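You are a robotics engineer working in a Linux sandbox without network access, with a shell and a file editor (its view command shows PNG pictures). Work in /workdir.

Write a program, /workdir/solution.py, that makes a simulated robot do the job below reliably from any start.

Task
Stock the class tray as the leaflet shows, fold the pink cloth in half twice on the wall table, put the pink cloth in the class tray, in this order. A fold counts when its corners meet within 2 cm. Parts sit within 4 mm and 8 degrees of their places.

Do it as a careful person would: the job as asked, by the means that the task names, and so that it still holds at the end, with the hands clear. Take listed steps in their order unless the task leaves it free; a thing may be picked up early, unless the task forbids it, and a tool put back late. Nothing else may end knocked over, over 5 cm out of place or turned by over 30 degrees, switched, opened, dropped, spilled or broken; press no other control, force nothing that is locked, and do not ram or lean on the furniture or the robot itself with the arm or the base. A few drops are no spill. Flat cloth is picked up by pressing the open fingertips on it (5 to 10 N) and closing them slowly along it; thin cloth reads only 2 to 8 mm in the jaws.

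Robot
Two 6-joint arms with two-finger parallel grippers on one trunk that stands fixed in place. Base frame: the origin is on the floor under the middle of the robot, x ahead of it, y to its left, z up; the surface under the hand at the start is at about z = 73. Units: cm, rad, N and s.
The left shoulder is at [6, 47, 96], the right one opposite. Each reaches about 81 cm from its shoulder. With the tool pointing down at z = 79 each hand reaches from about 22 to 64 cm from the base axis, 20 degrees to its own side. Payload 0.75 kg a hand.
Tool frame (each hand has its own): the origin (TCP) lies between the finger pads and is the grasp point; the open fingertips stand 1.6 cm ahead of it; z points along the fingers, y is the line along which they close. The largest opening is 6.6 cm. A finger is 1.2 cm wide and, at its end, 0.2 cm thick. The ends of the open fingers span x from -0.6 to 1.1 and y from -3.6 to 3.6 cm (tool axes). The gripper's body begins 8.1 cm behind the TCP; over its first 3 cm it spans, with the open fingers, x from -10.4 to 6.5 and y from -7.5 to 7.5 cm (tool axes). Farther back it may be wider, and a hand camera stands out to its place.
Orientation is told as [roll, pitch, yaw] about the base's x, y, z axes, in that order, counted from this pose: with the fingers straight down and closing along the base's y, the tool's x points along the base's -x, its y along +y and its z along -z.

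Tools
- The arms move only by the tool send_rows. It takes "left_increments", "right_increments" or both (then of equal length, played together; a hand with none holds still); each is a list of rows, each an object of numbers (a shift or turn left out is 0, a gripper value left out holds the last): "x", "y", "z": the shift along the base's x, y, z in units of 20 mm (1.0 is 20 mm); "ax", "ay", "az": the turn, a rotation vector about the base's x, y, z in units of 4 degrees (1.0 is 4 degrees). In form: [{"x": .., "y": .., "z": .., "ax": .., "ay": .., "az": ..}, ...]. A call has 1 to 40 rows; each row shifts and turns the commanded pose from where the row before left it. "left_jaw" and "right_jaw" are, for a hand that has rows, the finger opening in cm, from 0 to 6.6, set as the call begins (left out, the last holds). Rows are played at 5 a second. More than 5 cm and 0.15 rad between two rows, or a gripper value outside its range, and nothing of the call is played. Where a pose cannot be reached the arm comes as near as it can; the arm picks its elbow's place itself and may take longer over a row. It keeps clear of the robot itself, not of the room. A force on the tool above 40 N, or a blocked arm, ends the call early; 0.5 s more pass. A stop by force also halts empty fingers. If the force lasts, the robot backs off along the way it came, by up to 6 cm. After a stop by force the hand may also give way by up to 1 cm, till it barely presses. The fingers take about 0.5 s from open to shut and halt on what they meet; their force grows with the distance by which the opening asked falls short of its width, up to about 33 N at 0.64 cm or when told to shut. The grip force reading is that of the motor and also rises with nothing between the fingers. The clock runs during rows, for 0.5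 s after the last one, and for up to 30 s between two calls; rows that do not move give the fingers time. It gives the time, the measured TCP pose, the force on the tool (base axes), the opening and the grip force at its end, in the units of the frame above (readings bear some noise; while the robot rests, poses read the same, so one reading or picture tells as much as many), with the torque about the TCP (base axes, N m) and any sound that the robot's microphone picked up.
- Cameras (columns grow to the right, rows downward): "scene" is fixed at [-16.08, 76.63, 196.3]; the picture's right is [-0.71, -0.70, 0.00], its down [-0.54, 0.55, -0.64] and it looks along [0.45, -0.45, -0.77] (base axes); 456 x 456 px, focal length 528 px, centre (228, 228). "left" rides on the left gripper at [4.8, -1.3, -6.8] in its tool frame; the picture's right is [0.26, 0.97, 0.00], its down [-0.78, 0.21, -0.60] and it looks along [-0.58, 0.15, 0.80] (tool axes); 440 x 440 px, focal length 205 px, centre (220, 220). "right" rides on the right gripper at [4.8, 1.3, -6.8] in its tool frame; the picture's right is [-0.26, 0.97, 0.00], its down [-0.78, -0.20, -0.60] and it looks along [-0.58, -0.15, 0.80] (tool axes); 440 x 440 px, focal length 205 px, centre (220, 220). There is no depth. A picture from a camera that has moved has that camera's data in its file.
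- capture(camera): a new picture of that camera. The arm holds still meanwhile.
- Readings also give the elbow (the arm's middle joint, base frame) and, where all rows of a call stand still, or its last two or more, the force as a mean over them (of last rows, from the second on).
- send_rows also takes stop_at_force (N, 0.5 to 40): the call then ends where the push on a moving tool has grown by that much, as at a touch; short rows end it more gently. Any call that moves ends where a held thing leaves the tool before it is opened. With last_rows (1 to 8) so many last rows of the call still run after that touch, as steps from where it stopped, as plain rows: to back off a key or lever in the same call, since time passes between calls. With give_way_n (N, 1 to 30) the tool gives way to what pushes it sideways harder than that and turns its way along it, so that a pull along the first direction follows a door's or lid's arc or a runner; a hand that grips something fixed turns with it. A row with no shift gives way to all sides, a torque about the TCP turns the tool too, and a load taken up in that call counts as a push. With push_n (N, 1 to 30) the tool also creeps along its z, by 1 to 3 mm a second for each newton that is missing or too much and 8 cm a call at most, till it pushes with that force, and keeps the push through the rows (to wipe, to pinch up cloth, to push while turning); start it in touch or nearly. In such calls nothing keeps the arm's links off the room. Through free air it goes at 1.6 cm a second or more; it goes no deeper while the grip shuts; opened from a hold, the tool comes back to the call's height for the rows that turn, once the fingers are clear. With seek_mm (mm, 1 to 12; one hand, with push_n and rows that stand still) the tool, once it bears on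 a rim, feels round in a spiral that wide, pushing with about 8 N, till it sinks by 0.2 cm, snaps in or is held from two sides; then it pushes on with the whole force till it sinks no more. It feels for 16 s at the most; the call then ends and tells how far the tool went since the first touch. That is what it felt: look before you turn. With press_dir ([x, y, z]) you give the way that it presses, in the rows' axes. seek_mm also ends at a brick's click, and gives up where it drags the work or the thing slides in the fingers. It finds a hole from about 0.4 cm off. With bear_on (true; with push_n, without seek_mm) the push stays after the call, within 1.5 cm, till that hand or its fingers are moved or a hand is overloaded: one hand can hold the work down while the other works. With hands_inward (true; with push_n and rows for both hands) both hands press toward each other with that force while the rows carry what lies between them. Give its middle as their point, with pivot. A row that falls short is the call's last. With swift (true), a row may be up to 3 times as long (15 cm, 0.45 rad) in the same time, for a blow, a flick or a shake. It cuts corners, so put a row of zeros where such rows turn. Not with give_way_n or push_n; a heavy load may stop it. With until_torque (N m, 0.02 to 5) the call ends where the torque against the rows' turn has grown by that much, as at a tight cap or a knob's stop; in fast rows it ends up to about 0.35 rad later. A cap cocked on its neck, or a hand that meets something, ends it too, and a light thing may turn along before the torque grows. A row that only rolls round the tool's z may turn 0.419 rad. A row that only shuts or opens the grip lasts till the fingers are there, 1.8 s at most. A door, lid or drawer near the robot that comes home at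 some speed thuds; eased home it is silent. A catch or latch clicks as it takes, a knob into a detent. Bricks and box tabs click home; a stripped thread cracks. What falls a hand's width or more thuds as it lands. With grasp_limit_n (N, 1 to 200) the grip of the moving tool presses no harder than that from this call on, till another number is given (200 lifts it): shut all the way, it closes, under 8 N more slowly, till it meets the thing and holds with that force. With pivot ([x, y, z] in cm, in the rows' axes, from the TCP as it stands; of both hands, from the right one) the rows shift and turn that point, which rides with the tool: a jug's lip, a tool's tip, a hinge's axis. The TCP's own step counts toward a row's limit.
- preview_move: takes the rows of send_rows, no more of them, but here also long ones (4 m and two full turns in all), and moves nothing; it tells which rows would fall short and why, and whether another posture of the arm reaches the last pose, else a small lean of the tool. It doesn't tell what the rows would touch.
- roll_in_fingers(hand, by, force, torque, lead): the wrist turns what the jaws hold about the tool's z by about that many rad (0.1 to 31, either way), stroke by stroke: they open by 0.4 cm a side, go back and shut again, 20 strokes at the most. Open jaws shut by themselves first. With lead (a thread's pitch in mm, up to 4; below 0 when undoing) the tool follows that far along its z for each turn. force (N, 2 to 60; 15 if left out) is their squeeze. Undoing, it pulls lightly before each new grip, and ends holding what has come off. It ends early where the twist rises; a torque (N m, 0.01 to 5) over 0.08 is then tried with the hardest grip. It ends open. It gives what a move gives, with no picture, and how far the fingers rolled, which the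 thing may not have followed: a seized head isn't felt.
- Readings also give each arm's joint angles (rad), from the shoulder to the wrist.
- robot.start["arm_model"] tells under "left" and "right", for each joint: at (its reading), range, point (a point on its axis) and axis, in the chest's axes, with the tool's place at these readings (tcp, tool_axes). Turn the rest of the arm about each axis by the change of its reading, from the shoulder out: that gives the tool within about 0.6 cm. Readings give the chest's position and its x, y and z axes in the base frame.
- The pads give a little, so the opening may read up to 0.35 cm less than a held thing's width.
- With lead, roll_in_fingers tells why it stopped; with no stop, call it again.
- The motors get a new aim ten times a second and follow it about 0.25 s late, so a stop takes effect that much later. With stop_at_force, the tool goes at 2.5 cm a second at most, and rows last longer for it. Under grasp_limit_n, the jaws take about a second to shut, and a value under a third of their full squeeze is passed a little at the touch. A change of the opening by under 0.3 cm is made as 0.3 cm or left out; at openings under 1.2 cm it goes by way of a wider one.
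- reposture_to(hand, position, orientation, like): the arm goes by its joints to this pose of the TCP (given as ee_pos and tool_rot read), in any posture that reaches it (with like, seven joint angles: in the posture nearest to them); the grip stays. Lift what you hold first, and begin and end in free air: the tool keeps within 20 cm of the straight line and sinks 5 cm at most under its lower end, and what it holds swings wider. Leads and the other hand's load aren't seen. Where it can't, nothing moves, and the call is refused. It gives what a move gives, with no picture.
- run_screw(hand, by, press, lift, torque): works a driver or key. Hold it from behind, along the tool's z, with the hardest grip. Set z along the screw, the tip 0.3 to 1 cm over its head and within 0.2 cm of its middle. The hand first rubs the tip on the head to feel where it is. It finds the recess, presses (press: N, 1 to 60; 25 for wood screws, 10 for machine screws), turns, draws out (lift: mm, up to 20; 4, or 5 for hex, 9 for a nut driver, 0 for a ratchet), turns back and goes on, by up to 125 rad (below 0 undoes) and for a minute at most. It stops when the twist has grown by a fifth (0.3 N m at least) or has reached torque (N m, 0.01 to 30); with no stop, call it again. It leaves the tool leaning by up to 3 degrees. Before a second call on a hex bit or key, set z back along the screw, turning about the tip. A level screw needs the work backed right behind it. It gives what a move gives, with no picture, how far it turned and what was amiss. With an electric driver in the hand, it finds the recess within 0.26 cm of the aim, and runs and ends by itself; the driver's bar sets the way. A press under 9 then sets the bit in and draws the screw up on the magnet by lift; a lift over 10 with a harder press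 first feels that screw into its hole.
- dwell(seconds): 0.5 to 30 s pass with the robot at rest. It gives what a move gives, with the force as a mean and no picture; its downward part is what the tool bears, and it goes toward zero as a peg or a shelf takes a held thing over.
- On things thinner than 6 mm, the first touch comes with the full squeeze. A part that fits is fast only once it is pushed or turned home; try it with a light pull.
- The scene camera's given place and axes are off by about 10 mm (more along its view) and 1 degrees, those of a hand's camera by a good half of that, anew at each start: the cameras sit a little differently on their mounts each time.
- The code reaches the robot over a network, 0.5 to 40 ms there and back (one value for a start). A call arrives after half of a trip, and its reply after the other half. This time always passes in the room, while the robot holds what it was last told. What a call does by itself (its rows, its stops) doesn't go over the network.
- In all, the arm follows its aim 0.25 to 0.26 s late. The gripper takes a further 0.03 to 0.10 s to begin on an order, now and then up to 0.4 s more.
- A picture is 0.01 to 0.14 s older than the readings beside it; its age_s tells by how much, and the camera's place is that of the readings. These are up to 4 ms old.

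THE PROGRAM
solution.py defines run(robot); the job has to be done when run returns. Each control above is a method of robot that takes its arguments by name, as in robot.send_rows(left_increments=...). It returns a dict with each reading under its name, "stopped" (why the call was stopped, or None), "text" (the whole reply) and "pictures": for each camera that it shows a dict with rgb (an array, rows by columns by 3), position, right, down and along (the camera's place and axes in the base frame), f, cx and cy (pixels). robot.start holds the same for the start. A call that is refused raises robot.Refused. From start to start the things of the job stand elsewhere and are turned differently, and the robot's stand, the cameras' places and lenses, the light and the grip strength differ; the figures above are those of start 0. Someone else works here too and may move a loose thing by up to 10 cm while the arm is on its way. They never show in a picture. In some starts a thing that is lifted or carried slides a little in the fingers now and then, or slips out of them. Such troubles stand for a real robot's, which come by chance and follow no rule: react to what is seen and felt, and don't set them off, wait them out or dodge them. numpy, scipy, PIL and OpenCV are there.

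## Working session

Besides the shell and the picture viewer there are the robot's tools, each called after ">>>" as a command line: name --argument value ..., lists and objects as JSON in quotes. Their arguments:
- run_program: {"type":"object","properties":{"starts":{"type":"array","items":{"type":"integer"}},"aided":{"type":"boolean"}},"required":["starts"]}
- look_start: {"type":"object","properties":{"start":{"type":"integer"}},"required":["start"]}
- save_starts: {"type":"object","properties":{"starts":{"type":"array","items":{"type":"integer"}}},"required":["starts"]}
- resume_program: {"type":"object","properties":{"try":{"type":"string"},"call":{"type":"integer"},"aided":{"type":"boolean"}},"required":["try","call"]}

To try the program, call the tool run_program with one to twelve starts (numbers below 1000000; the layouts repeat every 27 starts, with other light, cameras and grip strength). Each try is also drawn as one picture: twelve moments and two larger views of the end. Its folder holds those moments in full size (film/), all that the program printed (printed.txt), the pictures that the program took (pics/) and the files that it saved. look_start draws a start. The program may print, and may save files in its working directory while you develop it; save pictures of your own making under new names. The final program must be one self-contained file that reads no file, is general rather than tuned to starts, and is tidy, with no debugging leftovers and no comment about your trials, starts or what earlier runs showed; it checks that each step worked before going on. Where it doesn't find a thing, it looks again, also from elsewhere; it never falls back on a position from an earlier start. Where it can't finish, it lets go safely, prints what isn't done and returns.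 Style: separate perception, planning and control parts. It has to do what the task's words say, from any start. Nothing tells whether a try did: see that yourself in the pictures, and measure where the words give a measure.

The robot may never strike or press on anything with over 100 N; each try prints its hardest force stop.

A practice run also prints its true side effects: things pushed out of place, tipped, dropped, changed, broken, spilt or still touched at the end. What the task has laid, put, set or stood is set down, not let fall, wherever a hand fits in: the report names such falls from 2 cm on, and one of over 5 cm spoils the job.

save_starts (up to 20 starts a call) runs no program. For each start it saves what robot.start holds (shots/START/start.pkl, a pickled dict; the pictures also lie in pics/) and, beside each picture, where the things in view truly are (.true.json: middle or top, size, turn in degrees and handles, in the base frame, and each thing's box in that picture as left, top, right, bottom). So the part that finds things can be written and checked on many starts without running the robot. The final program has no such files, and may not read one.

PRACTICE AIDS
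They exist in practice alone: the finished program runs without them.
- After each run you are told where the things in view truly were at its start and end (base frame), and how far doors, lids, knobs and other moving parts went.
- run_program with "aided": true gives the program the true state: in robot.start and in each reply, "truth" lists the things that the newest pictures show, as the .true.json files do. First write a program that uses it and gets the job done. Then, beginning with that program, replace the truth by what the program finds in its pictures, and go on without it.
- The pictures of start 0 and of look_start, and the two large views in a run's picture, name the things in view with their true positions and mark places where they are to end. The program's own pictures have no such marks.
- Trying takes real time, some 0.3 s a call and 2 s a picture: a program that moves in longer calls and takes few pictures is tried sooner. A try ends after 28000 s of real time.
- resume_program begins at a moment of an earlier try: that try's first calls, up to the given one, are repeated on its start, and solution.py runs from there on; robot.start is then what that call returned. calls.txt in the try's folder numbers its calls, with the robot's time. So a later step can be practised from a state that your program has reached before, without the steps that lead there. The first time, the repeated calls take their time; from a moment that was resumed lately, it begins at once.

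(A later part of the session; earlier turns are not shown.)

```bash
cd /workdir && cat src/d_parts.py
```

```text
# ======================================================================================
# Perception: spools, tubes and pots
# ======================================================================================

@dataclass(frozen=True)
class Kind:
    """A round thing: sections (radius, from, to) along its axis, and circles drawn on its faces."""
    name: str
    sections: tuple
    circles: tuple = ()

    @property
    def radius(self):
        return self.sections[-1][0]

    @property
    def half(self):
        return self.sections[-1][2]


SPOOL = Kind("spool", ((2.28, -0.9, 0.9),), (1.105, 0.47))
TUBE = Kind("tube", ((0.77, -3.4, 2.0), (0.873, 2.0, 3.4)))
POT = Kind("pot", ((1.23, -2.1, 0.85), (1.33, 0.85, 2.1)))


@dataclass(eq=False)
class Part:
    """`tone` is brightness against the table, redness and blueness; `place` is the foot's in the tray."""
    colour: str
    kind: Kind
    tone: tuple
    place: tuple
    centre: np.ndarray = None
    axis: np.ndarray = None
    fit: float = 0.0

    def __str__(self):
        return f"{self.colour} {self.kind.name}"

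    @property
    def foot(self):
        return self.centre - self.kind.half * self.axis

    @property
    def upright(self):
        return self.axis[2] > 0.8

    def solids(self):
        return [Cylinder(self.centre, self.axis, *section) for section in self.kind.sections]

    def hull(self, margin=0.0):
        rim = (self.kind.radius + margin) * circle(12)[:, :2] @ across(self.axis)
        return np.vstack([self.centre + rim + end * (self.kind.half + margin) * self.axis for end in (-1, 0, 1)])

    def moved(self, pose):
        return replace(self, centre=pose(self.centre), axis=pose.R @ self.axis)


def leaflet_parts():
    """The parts in the leaflet's order; places are (toward the rack, left, up) from the tray's middle."""
    return [Part("purple", POT, (-0.15, 0.44, 0.73), (14.03, 2.19, 0.5)),
            Part("brown", POT, (-0.5, 0.35, -0.26), (14.03, -2.19, 0.5)),
            Part("green", SPOOL, (-0.45, -0.64, -0.46), (13.54, 7.8, 0.5)),
            Part("white", SPOOL, (0.45, 0.02, 0.02), (13.54, -7.8, 0.5)),
            Part("red", SPOOL, (-0.45, 1.09, 0.13), (13.54, 7.8, 2.3)),
            Part("yellow", SPOOL, (0.0, 0.17, -1.18), (13.54, -7.8, 2.3)),
            Part("grey", SPOOL, (0.05, 0.0, 0.07), (13.54, 7.8, 4.1)),
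            Part("black", TUBE, (-1.0, 0.0, 0.07), (8.26, 6.9, 0.5)),
            Part("orange", TUBE, (-0.1, 0.53, -0.75), (8.26, 2.3, 0.5)),
            Part("cream", TUBE, (0.4, 0.05, -0.13), (8.26, -2.3, 0.5)),
            Part("pink", TUBE, (0.3, 0.46, 0.26), (8.26, -6.9, 0.5))]


def tones(rgb):
    logs = np.log(rgb + np.float32(6))
    return np.stack([logs.mean(-1), *chroma(rgb)], -1)


class TopView:
    """Views merged on one level as if seen from above; only what lies on that level comes out sharp."""

    CELL = 0.2

    def __init__(self, views, low, high, z):
        xs, ys = (np.arange(a, b, self.CELL) for a, b in zip(low[:2], high[:2]))
        self.points = np.stack([*np.meshgrid(xs, ys, indexing="ij"), np.full((len(xs), len(ys)), z)], -1)
        layers = []
        for view in views:
            pixels, distance = view.project(self.points), norm(self.points - view.camera.p, axis=2)
            seen = view.sees(pixels) & (distance < 55) & (view.camera.p[2] - z > 0.35 * distance)
            layers.append(np.where(seen[..., None], tones(view.sample(pixels)), np.float32(np.inf)))
        layers = np.array(layers)
        self.count = np.isfinite(layers[..., 0]).sum(0)
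        rough = self.median(layers)
        for layer in layers:
            seen = np.isfinite(layer[..., 0])
            if seen.sum() > 100:
                layer[..., 0] -= np.median(layer[seen, 0] - rough[seen, 0])
        self.tones = self.median(layers)
        self.tones[..., 0] -= np.median(self.tones[self.count > 0, 0]) if self.count.any() else 0

    def median(self, layers):
        ordered, count = np.sort(layers, 0), np.maximum(self.count, 1)[None, ..., None]
        both = np.take_along_axis(ordered, (count - 1) // 2, 0) + np.take_along_axis(ordered, count // 2, 0)
        return np.where(self.count[..., None] > 0, both[0] / 2, np.float32(0))

    def around(self, offsets):
        """The tones at these offsets from every cell."""
        rows, columns = self.count.shape
        padded = np.pad(self.tones, ((25, 25), (25, 25), (0, 0)), "edge")
        return np.array([padded[i:i + rows, j:j + columns] for i, j in np.round(offsets[:, :2] / self.CELL).astype(int) + 25])

    def patches(self, inner, outer):
        """How much each cell looks like the middle of an even patch that stands out, and the patch's tone."""
        inside, weights = self.around(inner), np.float32([1, 1.5, 1.5])
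        tone = inside.mean(0)
        uneven = (abs(inside - tone) @ weights).mean(0)
        contrast = np.sqrt(np.minimum(abs(self.around(outer) - tone) @ weights, 0.8)).mean(0)
        return np.where(self.count > 0, contrast - 0.8 * np.sqrt(uneven), -9), tone


def part_outline(part, eye):
    """Edge points seen from the eye: tangents, directions out of the part, and how they move if its body swells."""
    axis, sides = part.axis, across(part.axis)
    height = (eye - part.centre) @ axis
    away = eye - part.centre - height * axis
    spokes = circle(24)[:, :2] @ sides
    edges = []
    for radius, low, high in part.kind.sections:
        clear = radius < part.kind.radius
        for level, facing in ((low, -1), (high, 1)):
            if abs(level) == part.kind.half:
                open_face = (height - level) * facing > 0
                rim = spokes if open_face else spokes[spokes @ away > 1.2 * radius]
                outward = rim if open_face else np.tile(facing * axis, (len(rim), 1))
                edges += [(part.centre + level * axis + r * rim, np.cross(axis, rim), outward, clear * rim)
                          for r in (radius, *part.kind.circles[:2 * int(open_face)])]
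        if norm(away) > 1.5 * radius:
            levels = np.arange(low + 0.25, high - 0.1, 0.35)[:, None] * axis
            for turn in np.array([1, -1]) * acos(radius / norm(away)):
                side = np.tile(rot(axis * turn) @ unit(away), (len(levels), 1))
                edges.append((part.centre + levels + radius * side, np.tile(axis, (len(levels), 1)), side, clear * side))
    return [np.vstack(column) for column in zip(*edges)]


def part_edges(part, swell, view, reach):
    """How far each edge point is from the nearest edge in the picture, and how it moves with the part."""
    points, tangents, outward, swelling = part_outline(part, view.camera.p)
    points = points + swell * swelling
    pixels, normals = view.normals(points, tangents, outward)
    seen = view.sees(pixels)
    if seen.sum() < 8:
        return np.zeros((0, 7)), np.zeros(0), np.zeros(0)
    points, pixels, normals, swelling = points[seen], pixels[seen], normals[seen], swelling[seen]
    profiles = view.profiles(pixels, normals, reach)
    steepness = norm(rises(profiles), axis=2) / (profiles.mean((1, 2))[:, None] + 30)
    misses, strength = peaks(steepness, reach)
    slopes = view.slopes(points, normals)
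    return (np.c_[slopes, np.cross(points - part.centre, slopes), (slopes * swelling).sum(1)], misses,
            np.clip((strength - 0.03) / 0.08, 0, 1))


def fit_part(part, views, stiffness, reaches=(4, 3, 2, 2)):
    """The part moved onto its edges; `stiffness` holds it back in x, y, z and in turning about them.

    The clear body of a tube or pot looks thinner or thicker with the light, so its width is fitted too.
    """
    start, total = part, np.zeros(7)
    for reach in reaches:
        slopes, misses, weights = (np.concatenate(c) for c in zip(*[part_edges(part, total[6], v, reach) for v in views]))
        if len(misses) < 12:
            return replace(start, fit=0.0)
        step = robust_step(slopes, misses, weights / len(views), reach / 4, [*stiffness, 12 * reach], -total)
        total += step
        part = replace(start, centre=start.centre + total[:3], axis=rot(total[3:6]) @ start.axis)
    return replace(part, fit=np.mean(weights * np.exp(-0.5 * ((misses - slopes @ step) / 0.8) ** 2)))


def freedom(part):
    """How stiffly a resting part is held to its guess while it is fitted."""
    if not part.upright:
        return [0.5, 0.5, 3, 20, 20, 1]
    return [0.5, 0.5, 3] + [10 if part.kind is SPOOL else 60] * 3


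def likeness(tone, part, shade=0.0, spread=0.25):
    """How like the part's a tone is, from 0 to 1; strong colours may come out paler or deeper."""
    hue = np.array(part.tone[1:])
    miss = tone[..., 1:] - hue
    along = miss @ unit(hue)
    squares = (np.maximum((miss ** 2).sum(-1) - along ** 2, 0) / (0.05 + 0.05 * norm(hue)) ** 2
               + (along / (0.05 + 0.2 * norm(hue))) ** 2 + ((tone[..., 0] - part.tone[0] + shade) / spread) ** 2)
    return np.exp(-squares / 8)


def surface_likeness(part, views):
    """How well the surfaces that face the cameras have the part's colour."""
    kind, values = part.kind, []
    for view in views:
        toward = unit(view.camera.p - part.centre)
        facing = toward @ part.axis
        face = part.centre + np.sign(facing) * kind.half * part.axis
        spokes = circle(8)[:, :2] @ across(part.axis)
        side = (part.centre + 0.9 * kind.radius * unit(toward - facing * part.axis)
                + np.linspace(-0.8, 0.8, 8)[:, None] * kind.half * part.axis)
        level, spread = tones(np.median(view.rgb[::8, ::8][view.free[::8, ::8] > 0], 0))[0], 0.45
        if kind is SPOOL and abs(facing) > 0.4:
            level, spread = np.median(tones(view.sample(view.project(face + 0.85 * spokes)))[:, 0]) - 0.45, 0.12
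        for points, shade, shown in ((face + (1.7 if kind is SPOOL else 0.45 * kind.radius) * spokes, 0, abs(facing) > 0.4),
                                     (side, 0.3, abs(facing) < (0.4 if kind is SPOOL else 0.8))):
            pixels = view.project(points)
            if shown:
                values += list(likeness(tones(view.sample(pixels)) - [level, 0, 0], part, shade, spread)[view.sees(pixels)])
    return np.mean(values) if values else 0.0


def likely_places(views, kind, low, high, floors, lying=True):
    """Maps of how well a part of this kind fits, standing and lying: (top view, axis, scores, tones)."""
    radius, maps = kind.radius, []
    for floor in floors:
        top = TopView(views, low, high, floor + 2 * kind.half)
        if kind is SPOOL:
            scores, tone = top.patches(1.7 * circle(12), (radius + 0.5) * circle(16))
            label = top.around(0.85 * circle(8))[..., 0]
            scores += np.clip(label.mean(0) - 2 * label.std(0) - top.tones[..., 0], -0.2, 0.3)
            tone[..., 0] -= label.mean(0) - 0.45
        else:
            scores, tone = top.patches(np.vstack([(radius - 0.4) * circle(8), np.zeros(3)]), (radius + 0.4) * circle(12))
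        maps.append((top.points - kind.half * UP, UP, scores, tone))
    if lying and kind is not SPOOL:
        top = TopView(views, low, high, np.mean(floors) + radius)
        spine = np.linspace(-1, 1, 5) * (kind.half - 0.6)
        inner = np.array([(s, t * (radius - 0.5), 0) for s in spine for t in (-1, 1)])
        outer = np.array([(s, t * (radius + 0.6), 0) for s in spine[::2] for t in (-1, 1)]
                         + [(s * (kind.half + 0.8), t * 0.4, 0) for s in (-1, 1) for t in (-1, 1)])
        for angle in np.arange(12) * pi / 12:
            maps.append((top.points, heading(angle), *top.patches(inner @ rot_z(angle).T, outer @ rot_z(angle).T)))
    return maps


def guesses(part, maps, count=2):
    """The most likely standing and the most likely lying poses of a part."""
    found = {True: [], False: []}
    for points, axis, scores, tone in maps:
        lying = axis[2] < 0.5
        scores = scores * likeness(tone, part, 0.2 * lying, 0.15 if part.kind is SPOOL else 0.3)
        cells = np.argwhere((scores == cv2.dilate(scores, np.ones((9, 9)))) & (scores > 0.05))
        found[lying] += [replace(part, centre=points[i, j], axis=axis, fit=scores[i, j]) for i, j in cells]
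    chosen = []
    for group in found.values():
        kept = []
        for guess in sorted(group, key=lambda g: -g.fit):
            if len(kept) < count and all(norm(guess.centre - other.centre) > 1.5 for other in kept):
                kept.append(guess)
        chosen += kept
    return chosen


def nearest_views(views, point, count=6):
    seeing = [view for view in views if view.sees(view.project(point + circle(4))).sum() > 2]
    return sorted(seeing, key=lambda view: norm(view.camera.p - point))[:count]


def part_quality(part, views):
    return part.fit * surface_likeness(part, views)


def find_part(part, maps, views):
    """The pose of a part that the views bear out best, or None."""
    best, best_score = None, 0.35
    for guess in guesses(part, maps):
        near = nearest_views(views, guess.centre)
        if near:
            reach = max(4, round(0.4 * near[0].f / norm(near[0].camera.p - guess.centre)))
            found = fit_part(guess, near, freedom(guess), (reach, 4, 3, 2, 2))
            score = 0.5 * guess.fit + part_quality(found, near)
            if score > best_score:
                best, best_score = found, score
    return best if best is None or best.upright else with_cap_found(best, nearest_views(views, best.centre, 3))


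def refit_part(part, view, radius):
    """A part that should lie within the radius of where it is thought to be, fitted anew in one view."""
    floor = part.centre[2] - (part.kind.half if part.upright else part.kind.radius)
    maps = [m for m in likely_places([view], part.kind, part.centre - radius, part.centre + radius, [floor], not part.upright)
            if m[1] @ part.axis > 0.95 or m[1] @ part.axis < -0.95]
    starts = [part] + [replace(part, centre=guess.centre) for guess in guesses(part, maps)]
    scale = view.f / norm(view.camera.p - part.centre)
    reaches = [max(2, round(reach * scale)) for reach in (0.5, 0.35, 0.25, 0.15, 0, 0)]
    fits = [fit_part(start, [view], freedom(part), reaches) for start in starts]
    fits = [fit for fit in fits if fit.fit > 0.35 and abs(fit.centre[2] - part.centre[2]) < 0.8]
    best = max(fits, key=lambda fit: part_quality(fit, [view]), default=None)
    return best if best and part_quality(best, [view]) > 0.2 else None


def refit_held(held, view):
    """A part between the fingers, fitted anew; both are in the tool's frame. It may have slid or turned."""
    inner = copy(view)
    inner.camera = view.tool.inverse() @ view.camera
    best = fit_part(held, [inner], [5, 5, 5, 60, 60, 60], (3, 2, 2))
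    if best.fit < max(0.55, held.fit - 0.12):
        starts = [held.moved(Pose([0, 0, 0]).turned([0, turn, 0], PAD).shifted(slide * held.axis))
                  for turn in (-0.3, -0.15, 0, 0.15, 0.3) for slide in (0, -0.5, -1.0)]
        slid = max((fit_part(start, [inner], [1.5, 5, 1.5, 40, 10, 40], (6, 4, 3, 2, 2)) for start in starts),
                   key=lambda part: part.fit)
        if slid.fit > best.fit + 0.1:
            return slid
    return best


def with_cap_found(part, views):
    """A lying part, turned end for end if its wider end is then better matched."""
    ends = [fit_part(replace(part, axis=way * part.axis), views, freedom(part), (3, 2, 2)) for way in (1, -1)]
    return max(ends, key=lambda end: end.fit)
```

```bash
cd /workdir && cat src/h_plan.py src/i_fold.py
```

```text
# ======================================================================================
# Planning: grasps, places and routes
# ======================================================================================

TRAVEL_Z = TABLE_Z + 8.7
GRIP_HEIGHT = {SPOOL: -0.1, TUBE: 2.2, POT: 0.8}
MOUTHS = {SPOOL: Tray.PEG_TOP, TUBE: 2.76, POT: 1.83}
BEST_PITCH = {SPOOL: radians(20), TUBE: radians(35), POT: radians(30)}


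def grid(xs, ys, zs):
    return np.stack(np.meshgrid(xs, ys, zs), -1).reshape(-1, 3)


@lru_cache
def hand_points(opening):
    """Points on the gripper, in its frame."""
    fingers = [grid(np.linspace(-0.5 - 0.3 * back, 1.05 + 0.17 * back, 4),
                    np.outer([-1, 1], opening / 2 + np.array([0, 0.3 + 0.41 * back])).ravel(), [1.6 - back])
               for back in (0, 0.5, 1, 1.5, 2, 2.6, 3.3, 4, 5, 6, 7, 8.3)]
    return np.vstack([*fingers,
                      grid([-2.6, 0, 2.6], np.linspace(-7.5, 7.5, 11), [-8.1, -11.1]),
                      grid([-10.4, -8, -5.5], [-2.5, 0, 2.5], [-8.1, -10.5, -13]),
                      grid([3.5, 5, 6.5], [-3, -1, 1, 3], [-6.5, -8.1, -10.5]),
                      grid([-4, 4], [-4, 0, 4], [-14, -17, -20, -23])])


class Room:
    """All that is known of the table and of what stands on it."""

    def __init__(self, low, high, board, leaflet):
        self.low, self.high, self.board, self.leaflet = low, high, board, leaflet
        self.tray = self.cloth = self.spots = None
        self.parts, self.stocked = {}, []

    def seated(self, part):
        return replace(part, centre=self.tray.pose(part.place + part.kind.half * UP), axis=self.tray.pose.R[:, 2])

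    def is_seated(self, part):
        miss = self.tray.pose.local(part.foot) - part.place
        return norm(miss[:2]) < 0.45 and abs(miss[2]) < 0.55 and part.axis[2] > 0.985

    def things(self, skip=None):
        loose = [part for part in self.parts.values() if skip is None or part.colour != skip.colour]
        return loose + [self.seated(part) for part in self.stocked]

    def floors(self):
        table = Box(Pose([0, 0, 0]), self.low - 5 * UP, self.high)
        return [table] + [thing.solids()[0] for thing in (self.board, self.tray) if thing]

    def fixtures(self):
        """The wall, the robot's own deck and the leaflet."""
        origin = Pose([0, 0, 0])
        solids = [Box(origin, (self.high[0] - 0.3, -99, 0), (120, 99, 200)), Box(origin, (-30, -40, 0), (17, 40, 83))]
        return solids + ([self.leaflet] if self.leaflet else [])

    def obstacles(self, skip=None):
        solids = self.fixtures() + [solid for thing in (self.board, self.tray) if thing for solid in thing.solids()[1:]]
        return solids + [solid for part in self.things(skip) for solid in part.solids()]


def distances(solids, points):
    low, high = points.min(0), points.max(0)
    near = [s for s in solids if norm(s.centre - np.clip(s.centre, low, high)) < s.size + 3]
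    return np.min([s.distance(points) for s in near] + [np.full(len(points), 9.0)], 0)


def clearance(pose, opening, obstacles, floors=()):
    """The room round the hand, less an allowance that grows with the distance from the fingertips."""
    local = hand_points(opening)
    points, allowance = pose(local), 0.06 * (1.6 - local[:, 2])
    room = (distances(obstacles, points) - allowance).min()
    return -1.0 if floors and (distances(floors, points) - allowance).min() < 0 else room


def posture_cost(kinematics, pose):
    """How awkward a pose and the lift from it are for the arm; infinite if out of reach."""
    if pose.R[2, 2] > -0.55 or abs(pose.R[2, 1]) > 0.36:
        return np.inf
    lifted = pose.shifted(9 * UP)
    span = max(kinematics.wrist_range(pose), kinematics.wrist_range(lifted))
    if span > 59.7:
        return np.inf
    q = kinematics.inverse(pose)
    spare, bend = np.minimum(q - kinematics.LOW, kinematics.HIGH - q), min(q[4], kinematics.inverse(lifted)[4])
    if spare.min() < 0.04 or bend < 0.1:
        return np.inf
    return (0.1 * max(span - 54, 0) ** 2 + 8 * np.maximum(0.3 - spare, 0).max() + 6 * max(0.35 - bend, 0)
            + 0.5 * q[3] ** 2 + 0.1 * q[5] ** 2 + 8 * pose.R[2, 1] ** 2)


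def crowding_cost(room):
    return np.inf if room < -0.15 else 6 * max(1.2 - room, 0) ** 3


def axis_frame(axis):
    first, second = across(axis)
    return np.c_[first, second, axis]


def spins(part):
    """Frames with z along the part's axis; for a lying part, only those whose x is about vertical."""
    if part.upright:
        return [axis_frame(part.axis) @ rot_z(a) for a in np.radians(np.arange(0, 360, 10))]
    side = unit(np.cross(UP, part.axis))
    level = np.c_[np.cross(side, part.axis), side, part.axis]
    return [level @ rot_z(a) for a in np.radians([-20, -10, 0, 10, 20, 160, 170, 180, 190, 200])]


Move = namedtuple("Move", "cost pose opening", defaults=(np.inf, None, 0.0))


def best_move(moves):
    return min(moves, key=lambda move: move.cost, default=Move())


def plan_grasp(kinematics, room, part, pitch):
    """The best way to take a part with the fingers at this angle to its axis."""
    obstacles, floors, kind, moves = room.obstacles(part), room.floors(), part.kind, []
    height = GRIP_HEIGHT[kind] if abs(pitch) < 1.0 else 0.0
    for frame in spins(part):
        axes = frame @ tool_axes(0, pitch)
        pose = Pose(part.centre + height * part.axis - axes @ PAD, axes)
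        cost = posture_cost(kinematics, pose)
        if cost == np.inf:
            continue
        for spare in (2.1, 1.2):
            opening = min(2 * kind.radius + spare, 6.6)
            tips = np.vstack([pose(hand_points(width)[:16]) for width in (opening, 2 * kind.radius)])
            rise = max((0.75 if part.upright else 0.2) - distances(floors, tips).min(), 0)
            lifted = pose.shifted(rise * unit(UP - axes[2, 1] * axes[:, 1]))
            bite = (lifted(hand_points(0)[:16]) - part.centre)[:, 2].min() - (0.4 if part.upright else -0.2) * min(kind.half, 1)
            if bite < 0 or (part.upright and kind is not SPOOL):
                gap = clearance(lifted, opening, obstacles, floors)
                moves.append(Move(cost + crowding_cost(gap) + 0.8 * (2.1 - spare) + 0.5 * rise, lifted, opening))
    return best_move(moves)


def holding_poses(held, goal):
    """Tool poses that bring a held part (given in the tool's frame) to the goal."""
    frame = axis_frame(held.axis)
    if not goal.upright:
        side = unit(np.cross(held.axis, np.cross([0, 1, 0], held.axis)))
        frame = np.c_[np.cross(side, held.axis), side, held.axis]
    return [Pose(goal.centre - spin @ frame.T @ held.centre, spin @ frame.T) for spin in spins(goal)]


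def plan_release(kinematics, room, held, goals, heights=(0.0,), present=None):
    """The best pose for letting go at one of the goals (cost, part); the part may be let go a little high."""
    obstacles, moves = room.obstacles(held), []
    floors = [Box(floor.pose.shifted(-0.25 * UP), -floor.half, floor.half) for floor in room.floors()]
    for goal_cost, goal in goals:
        for pose in holding_poses(held, goal):
            cost = goal_cost + posture_cost(kinematics, pose)
            if present and norm(present.p - pose.p) < 12:
                cost += min(10 * present.gap(pose)[1], 2.0)
            for height, spare in product(heights, (2.1, 0.8)) if cost < np.inf else ():
                opening, raised = min(2 * held.kind.radius + spare, 6.6), pose.shifted(height * UP)
                gap = clearance(raised, opening, obstacles, floors)
                fall_cost = 2 * height + 40 * (height > 2)
                moves.append(Move(cost + crowding_cost(gap) + fall_cost + 0.3 * (2.1 - spare), raised, opening))
    return best_move(moves)


def mouth_of(part):
    """Where the part's foot enters its cup or meets its peg, in the tray's frame."""
    return np.r_[part.place[:2], MOUTHS[part.kind]]


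def release_heights(part):
    return (0.0, 0.6, 1.2, 1.7, 2.4) if part.kind is SPOOL else (0.0,)


def plan_carry(kinematics, room, part, goals, heights=(0.0,)):
    """The grasp that suits both where the part is and where it is to go."""
    moves = []
    for pitch in np.radians(np.arange(-20, 51, 5) if part.upright else np.arange(40, 141, 10)):
        grasp = plan_grasp(kinematics, room, part, pitch)
        cost = grasp.cost + 3 * (pitch - BEST_PITCH[part.kind]) ** 2 * part.upright
        if cost < best_move(moves).cost:
            release = plan_release(kinematics, room, part.moved(grasp.pose.inverse()), goals, heights)
            moves.append(grasp._replace(cost=cost + release.cost))
    return best_move(moves)


def relay_spot(room, shoulders, part):
    """A smooth, free spot on the cloth that both hands reach."""
    points, creases = room.spots
    span = np.max([norm((points - shoulder)[:, :2], axis=1) for shoulder in shoulders], 0)
    room_round = distances(room.obstacles(part), points + UP)
    return points[np.argmin(span + 500 * creases + 3 * np.maximum(7 - room_round, 0))]


def bare_spot(room):
    """Where both hands reach the bare strip between the table's front edge and the cloth, and its width there."""
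    near_edge, ys = room.cloth[[0, 3]], np.arange(-8.0, 5.0)
    widths = np.minimum(np.interp(ys, near_edge[:, 1], near_edge[:, 0]) - room.low[0], 9.0)
    best = np.argmax(np.minimum(widths, 7.0) - 0.03 * abs(ys + 2))
    return np.array([room.low[0] + widths[best] / 2 + 0.1, ys[best], TABLE_Z]), widths[best]


def relay_goals(part, spot):
    """Standing on the spot, or else lying there, best with the cap toward the robot."""
    goals = [(0.0, replace(part, centre=spot + part.kind.half * UP, axis=UP))]
    if not part.upright:
        goals += [(10 + 2 * turn ** 2, replace(part, centre=spot + part.kind.radius * UP, axis=heading(pi + turn)))
                  for turn in np.radians(np.arange(-180, 180, 20))]
    return goals


def looks_round(kinematics, room, point):
    """Poses from which the hand's camera sees the surroundings of a point from several sides."""
    away, poses = (point - kinematics.shoulder) * [1, 1, 0], []
    for short, aside in ((5, -8), (5, 8), (15, 5), (15, -5)):
        azimuth = bearing(away) + aside / norm(away)
        for span in np.clip(norm(away) - short, 28, 60) - np.arange(0, 20, 3):
            lean = radians(np.interp(span, (50, 60), (-12, 15)))
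            pose = Pose(kinematics.shoulder + span * heading(azimuth) - 4 * UP, tool_axes(azimuth, lean))
            if kinematics.reaches(pose) and clearance(pose, 6.6, room.obstacles()) > 1.5:
                poses.append(pose)
                break
    return poses


def raised(pose, load=None):
    """The pose, lifted until the hand and its load are above all that stands on the table."""
    points = hand_points(6.6) if load is None else np.vstack([hand_points(6.6), load.hull()])
    return pose.shifted(max(TRAVEL_Z - pose(points)[:, 2].min(), 0) * UP)


def plan_route(kinematics, room, start, goal, load=None):
    """Poses from above the start to above the goal, swung by the joints and drawn in where needed."""
    ends = [raised(start, load), raised(goal, load)]
    first, last = (kinematics.inverse(pose) for pose in ends)
    count = max(2, ceil(abs(last - first).max() / 0.15))
    obstacles, routes = room.obstacles(load), []
    for inward in (0, 5, 10, 16):
        route = []
        for share in np.arange(1, count) / count:
            pose = kinematics.forward(first + share * (last - first))
            pull = inward * min(1, 3 * share, 3 - 3 * share) * unit((kinematics.shoulder - pose.p) * [1, 1, 0])
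            route.append(raised(pose.shifted(pull), load))
        routes.append((min(min(clearance(pose, 6.6, obstacles) for pose in route), 1.0) - 0.01 * inward, route))
    return [ends[0], *max(routes, key=lambda route: route[0])[1], ends[1]]


# ======================================================================================
# Planning: the cloth
# ======================================================================================

AHEAD, LEFT = np.eye(3)[:2]
PINCH_INSET, PINCH_OPENING = 2.2, 3.2  # how far inside its edge the cloth is pinched, and how much goes into the jaws
OVERHANG, CREASE_Y, PACKET_END = 2.2, 4.0, 53.0
CREASE_TILT, EDGE_TILT, SCOOP_TILT = 40, 50, 52


def tip_pose(kinematics, point, axes, toward=None, tip=TIP):
    """The fingertips at a point, leaning as far as the arm needs: toward the given way, else away from the shoulder."""
    toward = heading(bearing(point - kinematics.shoulder)) if toward is None else toward
    for lean in np.radians(np.arange(70)):
        leaning = rot(np.cross(toward, UP) * lean) @ axes
        pose = Pose(point - leaning @ tip, leaning)
        if kinematics.wrist_range(pose) < 59.0 and kinematics.inverse(pose)[1] < 1.17:
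            break
    return pose


def keyed(keys, count):
    """So many steps along straight lines through the keys, the first key left out."""
    shares = np.linspace(0, len(keys) - 1, count + 1)[1:]
    return np.array([np.interp(shares, np.arange(len(keys)), column) for column in np.transpose(keys)]).T


def eased(count):
    return (1 - np.cos(np.linspace(0, pi, count))) / 2


def plan_slide(kinematics, room, near_edge):
    """For each hand, where to press on the cloth and how to slide it, so that its near edge comes to this x."""
    slides = []
    for arm, near, far in zip(kinematics, room.cloth[[3, 0]], room.cloth[[2, 1]]):
        shift, inward = (near_edge - near[0]) * AHEAD, 3.0 * arm.sign * LEFT
        leading, trailing = (far, near) if near_edge > room.cloth[[3, 0], 0].mean() else (near, far)
        for back in np.arange(3.5, 12):
            point = leading + back * unit(trailing - leading) + inward
            farthest = point + np.maximum(shift, 0)
            ends = [tip_pose(arm, farthest, rot_y(-lean) @ tool_axes(bearing(farthest - arm.shoulder))) for lean in np.radians([0, 10, 20])]
            ends = [end for end in ends if clearance(end, 0.0, room.fixtures()) > 1.5]
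            if ends and ends[0].R[2, 2] < -0.85:
                break
        slides.append((ends[0].shifted(point - farthest), shift - 0.2 * inward))
    return slides


def plan_pinches(kinematics, corners):
    """Both hands on the line that halves the cloth, closing across it, their cameras to the right."""
    ends = (corners[2] + corners[3]) / 2, (corners[0] + corners[1]) / 2
    along = unit(ends[1] - ends[0])
    return [tip_pose(arm, end + PINCH_INSET * inward, tool_axes(bearing(-along)), inward)
            for arm, end, inward in zip(kinematics, ends, (along, -along))]


def holding_pose(kinematics, point, tilt, roll=0.0, opening=0.0):
    """The fingers slanting toward the other hand, the lower fingertip at the point; a roll turns what they hold over, away from the robot."""
    side = kinematics.sign
    axes = tool_axes(side * radians(83), radians(tilt), -side * radians(90 + roll))
    return tip_pose(kinematics, point, axes, tip=TIP - [0, side * opening / 2, 0])


def plan_first_fold(kinematics, pinches, hang, table_front):
    """Three pairs of paths: lift the cloth until it hangs double, turn it by a quarter, and lay it down to the right.

    The strip then runs away from the robot, and its near end sticks out over the table's edge.
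    """
    tips = [pinch(TIP) for pinch in pinches]
    middle, span, sweep = np.mean(tips, 0), norm(tips[0] - tips[1]) / 2 - 0.25, 6 + (hang - 2.9) / 0.8
    end = np.array([table_front - OVERHANG + PINCH_INSET + span, CREASE_Y, CLOTH_Z])
    lifted, top = middle + (hang + 3) * UP, end + sweep * LEFT + (hang + 2) * UP

    def poses(centre, turned, laid):
        half = span * heading((1 - turned) * bearing(tips[0] - tips[1]))
        axes = [pinch.toward(Pose(pinch.p, last), turned).R for pinch, last in zip(pinches, (tool_axes(0, radians(33)), tool_axes(0)))]
        return (tip_pose(kinematics[0], centre + half, axes[0]),
                tip_pose(kinematics[1], centre - half, rot(AHEAD * radians(CREASE_TILT) * laid) @ axes[1]))

    stages = ([poses(middle + z * UP, 0, 0) for z in np.linspace(6, hang + 3, 8)],
              [poses(lifted + s * (top - lifted), s, 0) for s in np.r_[eased(28), np.ones(5)]],
              [poses(end + (1 - s) * sweep * LEFT + np.interp(s * sweep, [0, 6, sweep], [hang + 0.8, hang - 1.6, 1.3]) * UP, 1, s)
               for s in np.linspace(0, 1, 25)])
    return [list(zip(*stage)) for stage in stages]


class SecondFold:
    """Paths for two hands that hold the strip's near corners and turn them over like a page.

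    A key is the place of the left fingertips, their tilt, the hands' roll, and the angle by which the held end has turned.
    """

    def __init__(self, kinematics, tips, stagger):
        self.kinematics, self.start = kinematics, tips[0]
        self.apart = np.array([stagger, tips[1][1] - tips[0][1] + 0.3, 0])

    def paths(self, keys, count, yaw=0.0):
        pairs = []
        for (*point, tilt, roll, turned), share in zip(keyed(keys, count), np.linspace(0, 1, count)):
            apart = rot_z(yaw * share) @ rot_y(radians(turned)) @ self.apart
            pairs.append((holding_pose(self.kinematics[0], np.array(point), tilt, roll),
                          holding_pose(self.kinematics[1], point + apart, CREASE_TILT, min(roll, 145))))
        return list(zip(*pairs))

    def key(self, x, height, *angles):
        return (x, self.start[1], TABLE_Z + height, *angles)

    def lift(self, far_end):
        """Lifting the held end draws the far one to the packet's place; then the hands pass over the line of the fold."""
        x, half, height = self.start[0], (far_end - self.start[0] - PINCH_INSET) / 2, far_end - PACKET_END + 5.8
        fold, top = PACKET_END - half - PINCH_INSET, self.key(x, height, 45, 55, 60)
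        up = self.paths([(*self.start, EDGE_TILT, 0, 0), self.key(x + 0.3, 0.5 * height, 46, 30, 35), top], 16)
        over = self.paths([top, self.key(fold, half + 0.6, 42, 90, 90), self.key(fold + 0.38 * half, 0.88 * half, 42, 105, 110),
                           self.key(fold + 0.62 * half, 0.6 * half, 42, 120, 130)], 24)
        return up, over

    def close(self, here, goal, yaw):
        between = 0.25 * here + 0.75 * goal + 0.8 * UP
        return self.paths([(*here, 42, 120, 130), (*between, 46, 160, 160), (*goal, EDGE_TILT, 180, 180)], 16, yaw)


def scooping_pose(kinematics, point, azimuth, tilt, opening=0.0):
    """The right hand with its fingers slanting toward the azimuth, the lower fingertip at the point; the wrist stays near its middle."""
    side = 1 if azimuth < pi / 4 else -1
    return tip_pose(kinematics, point, tool_axes(azimuth, radians(tilt), side * pi / 2), tip=TIP + [0, side * opening / 2, 0])


def plan_stowing(kinematics, tray, grip, azimuth, hang):
    """Two paths for the right hand: lift the packet by its spine and carry it over the tray, then lay it down to the right."""
    across = wrap(2 * bearing(tray.pose.R[:, 0])) / 2 + pi / 2
    middle = tray.pose([tray.COMPARTMENT, 0, tray.FLOOR])
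    lift = [scooping_pose(kinematics, grip + ahead * heading(azimuth) + z * UP, azimuth, tilt)
            for ahead, z, tilt in ((1, 4, 45), (3, 10, 35), (5, hang + 4, 20))]
    lay = [scooping_pose(kinematics, middle + v * heading(across) + z * UP, across, tilt)
           for v, z, tilt in ((11, hang + 3.5, 15), (9, hang + 0.8, 20), (5, hang - 2, 25), (-1, hang / 2, 35), (-5.8, 2.5, 45), (-6.2, 1.0, 45))]
    return lift + lay[:1], lay[1:]
```

```bash
cd /workdir && cat src/m_arm.py src/p_job.py
```

```text
# ======================================================================================
# Control
# ======================================================================================

TOOL_DOWN = np.diag([-1.0, 1.0, -1.0])
ROW_SHIFT, ROW_TURN = 2.0, radians(4.0)
WAIST, SHOULDER, ELBOW, WRIST = 0, 1, 2, 4


class Lag:
    """How far each soft joint trails its command, learnt while the arm works."""

    FRICTION = np.radians([0.15, 0.6, 0.3, 0.25, 0.3, 0.3])
    PER_TORQUE = np.radians([0.0, 0.06, 0.04, 0.0, 0.0, 0.0])
    SAG = np.radians([0.0, -0.13, -0.12, 0.0, 0.0, 0.0])

    def __init__(self, kinematics):
        self.kinematics = kinematics
        prior = np.stack([np.zeros(6), self.SAG, self.FRICTION, self.PER_TORQUE], 1)
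        self.normal = np.tile(np.diag([0.1, 10.0, 0.5, 30.0]), (6, 1, 1))
        self.moment = np.einsum("jab,jb->ja", self.normal, prior)
        self.weights = prior
        self.recent = np.zeros((2, 6))

    def features(self, q, way):
        load = np.r_[0, self.kinematics.weight_torques(q), 0, 0, 0]
        return np.stack([np.ones(6), load, way, way * abs(load)], 1)

    def expected(self, q, way):
        return (self.features(q, way) * self.weights).sum(1) + (self.recent * [1 - way, 1 + way]).sum(0) / 2

    def learn(self, q, way, lag, moved):
        x = self.features(q, way) * moved[:, None]
        self.normal += x[:, :, None] * x[:, None, :]
        self.moment += x * lag[:, None]
        self.weights = np.linalg.solve(self.normal, self.moment[..., None])[..., 0]
        self.recent *= ~moved
        self.correct(way * moved, lag - self.expected(q, way))

    def correct(self, way, miss):
        """Allow for what the joints have just fallen short by, until they next turn far."""
        self.recent += 0.55 * np.clip(miss, -0.01, 0.01) * [way < 0, way > 0]


class Arm:
    """Moves one hand to true poses, allowing for joint friction and joint offsets."""

    def __init__(self, robot, side):
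        self.robot, self.side = robot, side
        self.kinematics = Kinematics(side)
        self.camera = HandCamera(self.kinematics)
        self.lag = Lag(self.kinematics)
        self.offsets = np.zeros(6)
        self.way, self.turned_at = np.zeros(6), np.zeros(6)
        self.take(robot.start)
        self.aim = self.q.copy()
        self.aim_known = False
        self.load = self.other = None

    def take(self, reply):
        turn = Rotation.from_euler("xyz", reply[self.side + "_tool_rot"]).as_matrix()
        self.read = Pose(reply[self.side + "_ee_pos"], turn @ TOOL_DOWN)
        self.q = self.kinematics.inverse(self.read, np.delete(reply[self.side + "_joint angles"], 2))
        self.width = reply[self.side + "_width"]
        self.force = np.array(reply[self.side + "_contact_force"])
        self.reply = reply

    @property
    def pose(self):
        return self.kinematics.forward(self.q + self.offsets)

    def angles(self, pose, near=None):
        """The joint readings at which the tool truly has this pose."""
        return self.kinematics.inverse(pose, (self.q if near is None else near) + self.offsets) - self.offsets

    def jump(self, pose):
        """Go to a pose through free air by the joints; the command is exactly known afterwards."""
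        q = self.kinematics.inverse(pose) - self.offsets
        self.way = np.sign(q - self.q)
        aim = q + self.lag.expected(q, self.way)
        goal = self.kinematics.forward(aim)
        orientation = Rotation.from_matrix(goal.R @ TOOL_DOWN).as_euler("xyz")
        self.take(self.robot.reposture_to(hand=self.side, position=goal.p.tolist(), orientation=orientation.tolist(),
                                          like=np.insert(aim, 2, 0.0).tolist()))
        self.aim, self.aim_known = aim, True

    def renew_aim(self):
        """In free air, set a command that was only reckoned."""
        if not self.aim_known and self.q[WRIST] > 0.2:
            with suppress(self.robot.Refused):
                self.jump(self.pose)

    def trace(self, poses, step):
        """Joint angles along straight lines through the poses, easing out at the end."""
        here, q, angles = self.pose, self.q, []
        for pose in poses:
            shift, turn = here.gap(pose)
            count = max(1, ceil(shift / step), ceil(turn / (0.035 * step)))
            for share in np.arange(1, count + 1) / count:
                q = self.angles(here.toward(pose, share), q)
                angles.append(q)
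            here = pose
        before = angles[-2] if len(angles) > 1 else self.q
        if abs(q - before).max() > 0.02:
            angles.insert(-1, 0.25 * before + 0.75 * q)
        return angles

    def aims(self, angles, least=radians(0.1)):
        """Commands that lead each joint by its friction in the way that it turns."""
        aims, last, self.turned_at = [], self.q, self.q
        for q in angles:
            turning = abs(q - last) > least
            way = np.where(turning, np.sign(q - last), self.way)
            self.turned_at = np.where(way != self.way, last, self.turned_at)
            self.way, last = way, np.where(turning, q, last)
            aims.append(q + self.lag.expected(q, self.way))
        return aims

    def rows(self, aims):
        rows, here = [], self.kinematics.forward(self.aim)
        for aim in aims:
            pose = self.kinematics.forward(aim)
            shift, turn = here.gap(pose)
            count = max(1, ceil(shift / 4.8), ceil(turn / 0.145))
            values = np.r_[(pose.p - here.p) / ROW_SHIFT, rot_vector(pose.R @ here.R.T) / ROW_TURN] / count
            rows += [dict(zip(("x", "y", "z", "ax", "ay", "az"), values.tolist()))] * count
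            here = pose
        self.aim = aims[-1]
        return rows

    def guess_aim(self, friction=1.0):
        """Reckon the command from the readings after a call has changed it by itself."""
        self.aim = self.q + friction * self.lag.expected(self.q, self.way)
        self.aim_known = False

    def review(self):
        """Learn from the joints that have just slid: their lag if the command is known, else the command."""
        slid = (self.q - self.turned_at) * self.way
        if abs(self.aim - self.q - self.lag.expected(self.q, self.way)).max() > radians(3.0):
            say('  LOST AIM', self.side, np.degrees(self.aim - self.q), self.q)  #D
            self.guess_aim()
        elif self.aim_known:
            self.lag.learn(self.q, self.way, self.aim - self.q, slid > radians(1.0))
        else:
            self.aim = np.where(slid > radians(0.6), self.q + self.lag.expected(self.q, self.way), self.aim)

    def move(self, *poses, step=3.0, **options):
        return follow({self: self.trace(poses, step)}, **options)

    def turns_to(self, point, target, joints):
        return self.kinematics.nudge(self.q + self.offsets, point, target, joints)

    def turn(self, *turns, free=True):
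        """Turn some joints a little from where they are; the others rest in the middle of their friction."""
        angles, self.way = [self.q + turn for turn in turns], np.zeros(6)
        if play({self: self.rows(self.aims(angles, radians(0.025)))}) and free:
            self.lag.correct(self.way, angles[-1] - self.q)

    def nudge(self, point, target):
        """Correct the place of a point of the tool without the shoulder, which sticks the most."""
        self.turn(self.turns_to(point, target, [WAIST, ELBOW, WRIST]))

    def jaws(self, width, rows=2, **options):
        """Work the fingers while no joint leans on its friction, so that the hand keeps still."""
        self.way = np.zeros(6)
        play({self: self.rows([self.q + self.lag.expected(self.q, self.way)] * rows)}, width, **options)

    def picture(self):
        return self.robot.capture(camera=self.side)["pictures"][self.side]

    def look(self):
        return self.camera.view(self.picture(), self.q, self.offsets, self.width)


def play(rows, jaw=None, **options):
    """Send each arm its rows; false if the robot stopped, which sets both arms' commands to where they are."""
    first_arm, count = next(iter(rows)), max(map(len, rows.values()))
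    for first in range(0, count, 40):
        call = {arm.side + "_increments": (own + [{}] * (count - len(own)))[first:first + 40] for arm, own in rows.items()}
        call.update({arm.side + "_jaw": float(jaw) for arm in rows if jaw is not None})
        reply = first_arm.robot.send_rows(**call, **options)
        for arm in (first_arm, first_arm.other):
            arm.take(reply)
            if reply["stopped"]:
                arm.guess_aim(0.0)
        if reply["stopped"]:
            return False
    return True


def follow(angles, **options):
    """Lead each arm through its list of joint angles."""
    done = play({arm: arm.rows(arm.aims(own)) for arm, own in angles.items()}, **options)
    for arm in angles if done else ():
        arm.review()
    return done


def move_together(arms, paths, **options):
    """Move both hands along paths with equally many close poses."""
    angles = {arm: [arm.q] for arm in arms}
    for arm, path in zip(arms, paths):
        for pose in path:
            angles[arm].append(arm.angles(pose, angles[arm][-1]))
    return follow({arm: own[1:] for arm, own in angles.items()}, **options)


def glide(arms, goals, step=1.5, **options):
    """Move both hands straight to their goals."""
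    gaps = np.array([arm.pose.gap(goal) for arm, goal in zip(arms, goals)])
    count = max(2, ceil((gaps / (step, 0.08)).max()))
    shares = np.arange(1, count + 1) / count
    return move_together(arms, [[arm.pose.toward(goal, share) for share in shares] for arm, goal in zip(arms, goals)], **options)


def press(rows, force, **options):
    """Play rows while the fingertips press down on the table."""
    play(rows, push_n=force, press_dir=[0, 0, -1], **options)
    for arm in rows:
        arm.guess_aim(0.0)


def level_fingertips(arms, force):
    """Tilt the pressing hands in small steps until both fingertips of each bear alike."""
    ways = dict.fromkeys(arms, 0)
    for _ in range(8):
        rows = {}
        for arm in arms:
            closing = arm.pose.R[:, 1]
            tilt = degrees(closing[2]) + 0.1
            way = -np.sign(tilt) * (abs(tilt) > 0.13)
            step = way * radians(0.75 * abs(tilt) + (0.08 if way == ways[arm] else 0.25))
            turn = unit(np.cross(closing, UP)) * step / ROW_TURN
            rows[arm], ways[arm] = [{"ax": turn[0], "ay": turn[1]}, {}], way or ways[arm]
        say('  tilt', [round(degrees(a.pose.R[2, 1]), 2) for a in arms])  #D
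        if not any(own[0]["ax"] or own[0]["ay"] for own in rows.values()):
            return
        press(rows, force)


# ======================================================================================
# The job: getting to know the room
# ======================================================================================

# Looks for the left hand: x, y, z, then turn from the radial direction, lean and roll in degrees.
CLOTH_LOOKS = [(32, 14, 100, 0, 0, 20), (36, 4, 102, 0, 10, 55), (42, -2, 100, 0, 25, 20), (45, 0, 96, 35, 25, -35),
               (40, 8, 90, -30, 10, 70), (38, 12, 90, 0, -10, -20), (28, 20, 88, 0, 25, 0)]
PART_LOOKS = [(35, 30, 95, 15, -15, 0), (35, 48, 95, -17, -15, 0), (44, 54, 94, -25, -20, 0), (44, 39, 94, -3, -20, 0),
              (44, 24, 94, 16, -20, 0), (54, 24, 94, 10, -5, 0), (54, 39, 94, -5, -5, 0), (54, 54, 94, -23, -5, 0),
              (60, 50, 92, -18, 10, 0), (60, 34, 92, -2, 10, 0)]
TRAY_LOOKS = [(36, 32, 100, 0, 0, 15), (48, 32, 98, 0, -10, 25)]
PARKING = (36, 42, 98, 0, 0, 0)


def look_pose(arm, x, y, z, turn, lean, roll):
    """A pose given for the left hand; the right one takes its mirror image."""
    side = -arm.kinematics.sign
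    place = np.array([x, side * y, z])
    azimuth = bearing(place - arm.kinematics.shoulder) + side * radians(turn)
    return Pose(place, tool_axes(azimuth, radians(lean), side * radians(roll)))


class Station:
    """The two arms and what they know of the room."""

    def __init__(self, robot):
        self.robot = robot
        self.left, self.right = self.arms = Arm(robot, "left"), Arm(robot, "right")
        self.left.other, self.right.other = self.right, self.left
        self.room = None

    def travel(self, arm, goal, load=None, jaw=None):
        """Go through free air to above the goal, once the other hand is out of the way."""
        other = arm.other
        if norm(other.pose.p - goal.p) < 33 and other.pose.p[1] * other.kinematics.sign > -25:
            self.park(other)
        self.go(arm, goal, load, jaw)

    def go(self, arm, goal, load=None, jaw=None):
        if jaw is not None and raised(arm.pose).p[2] > arm.pose.p[2] + 0.5:
            arm.move(raised(arm.pose))
        if arm.q[WRIST] < 0.08:
            self.unfold_wrist(arm)
        route = plan_route(arm.kinematics, self.room, arm.pose, goal, load) if self.room else [goal]
        if not arm.move(*route, step=3.5 if load else 4.5, jaw=jaw):
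            raise Trouble(f"the {arm.side} hand was stopped on its way")
        if norm(arm.pose.p - route[-1].p) > 2.0:
            say('  SHORT', arm.side, arm.pose.p - route[-1].p, arm.q)  #D
            arm.move(route[-1])
        arm.renew_aim()

    @staticmethod
    def unfold_wrist(arm):
        """Bend the wrist back to its usual side, high above the table."""
        q = arm.kinematics.inverse(arm.pose.shifted(8 * UP))
        arm.move(arm.pose.shifted(8 * UP))
        say('  UNFOLD', arm.side, arm.q)  #D
        arm.jump(arm.kinematics.forward(np.r_[q[:3], 0.0, 0.6, 0.0]))

    def park(self, arm):
        self.travel(arm, look_pose(arm, *PARKING))

    def release(self, arm, opening):
        arm.jaws(opening, 3)
        arm.load = None
        arm.move(raised(arm.pose), step=2.0)

    def let_go(self):
        """Empty both hands and lift them clear; a part that is still held is first lowered onto what is below it."""
        for arm in self.arms:
            if arm.load and arm.width > 1.0:
                drop = distances(self.room.floors(), arm.load.moved(arm.pose).hull()).min()
                arm.move(arm.pose.shifted(-max(drop - 0.3, 0) * UP), step=1.0, stop_at_force=20)
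            if arm.width < 6.0 or raised(arm.pose).p[2] > arm.pose.p[2] + 0.5:
                self.release(arm, min(arm.width + 2.0, 6.6))

    def looks(self, arm, places, load=None):
        views = []
        for place in places:
            self.travel(arm, look_pose(arm, *place), load, None if load else 6.6)
            view = arm.look()
            views.append(view.without([load.moved(view.tool)]) if load else view)
        return views

    def calibrate(self, arm):
        """Find the hand camera's mount and the arm's joint offsets; gives the views and the cloth's corners."""
        shots = []
        for place in CLOTH_LOOKS:
            self.travel(arm, look_pose(arm, *place), jaw=6.6)
            shots.append((arm.picture(), arm.read, arm.q))
        self.park(arm)
        camera = arm.camera
        camera.find_mount([shot[0] for shot in shots], [shot[1] for shot in shots], arm.width)
        camera.gains = table_gains([camera.view(picture, q, arm.offsets, arm.width) for picture, _, q in shots])
        views = [camera.view(picture, q, arm.offsets, arm.width) for picture, _, q in shots]
        arm.offsets, corners, _ = find_offsets(camera, views)
        return views, corners

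    def get_to_know_room(self):
        for arm in self.arms:
            arm.jump(look_pose(arm, *PARKING))
        views, corners = map(list, zip(*[self.calibrate(arm) for arm in self.arms]))
        corners[1] = min((np.roll(corners[1], k, 0) for k in range(4)), key=lambda c: norm(c - corners[0]))
        turns = waist_offsets([arm.kinematics.shoulder for arm in self.arms], corners)
        for arm, turn, own in zip(self.arms, turns, views):
            arm.offsets[0] = turn * arm.kinematics.sign
            for view in own:
                arm.camera.place(view, arm.offsets)
        cloth_views = views[0] + views[1]
        part_views = self.looks(self.left, PART_LOOKS) + views[0]
        low, high = find_table(part_views)
        self.room = room = Room(low, high, find_board(part_views, low, high), find_leaflet(cloth_views + part_views[:7], low, high))
        self.look_for_tray()
        self.note_cloth(cloth_views)
        self.search(leaflet_parts(), part_views, low + [0, 55, 0], high)

    def note_cloth(self, views):
        """Note where the open cloth lies; false if its four edges are not seen."""
        corners = find_cloth(views)
        say('  cloth', corners[:, :2].ravel(), tcloth())  #D
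        if np.isnan(corners).any():
            return False
        self.room.cloth, self.room.spots = corners, flat_spots(views, corners)
        return True

    def look_for_cloth(self):
        views = []
        for places in (CLOTH_LOOKS[:2], CLOTH_LOOKS[2:5]):
            for arm in self.arms[::-1]:
                views += self.looks(arm, places)
            if self.note_cloth(views):
                return
        raise Trouble("the cloth is not lying open on the table")

    def search(self, parts, views, low, high):
        low, high = np.maximum(low, self.room.low) - 1, np.minimum(high, self.room.high) + 1
        floors = (TABLE_Z, TABLE_Z + BOARD_TOP)
        maps = {kind: likely_places(views, kind, low, high, floors) for kind in {part.kind for part in parts}}
        for part in parts:
            found = find_part(part, maps[part.kind], views)
            if found:
                self.room.parts[part.colour] = found

    def look_for(self, part, near):
        """Search round the place where a part was last, then all over the table."""
        room = self.room
        points = [room.low + [x, y, 0] for y in (85, 60, 40, 15) for x in (12, 34)]
        if near is not None:
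            points = [near] + sorted(points, key=lambda point: norm(point - near))
        for point in points:
            arm, views = min(self.arms, key=lambda arm: norm(arm.kinematics.shoulder - point)), []
            for pose in looks_round(arm.kinematics, room, point):
                self.travel(arm, pose, jaw=6.6)
                views.append(arm.look())
                dbg(arm, 'search', None)  #D
            if views:
                self.search([part], views, point - 17, point + 17)
            say('  searched', part, point, room.parts.get(part.colour) and room.parts[part.colour].centre)  #D
            if part.colour in room.parts:
                return
        raise Trouble(f"the {part} is nowhere to be seen")

    def look_for_tray(self, load=None):
        views = self.looks(self.right, TRAY_LOOKS, load)
        tray = find_tray(views, self.room.stocked, self.room.low, self.room.high)
        if tray is None:
            raise Trouble("the tray is nowhere to be seen")
        self.room.tray = tray
```

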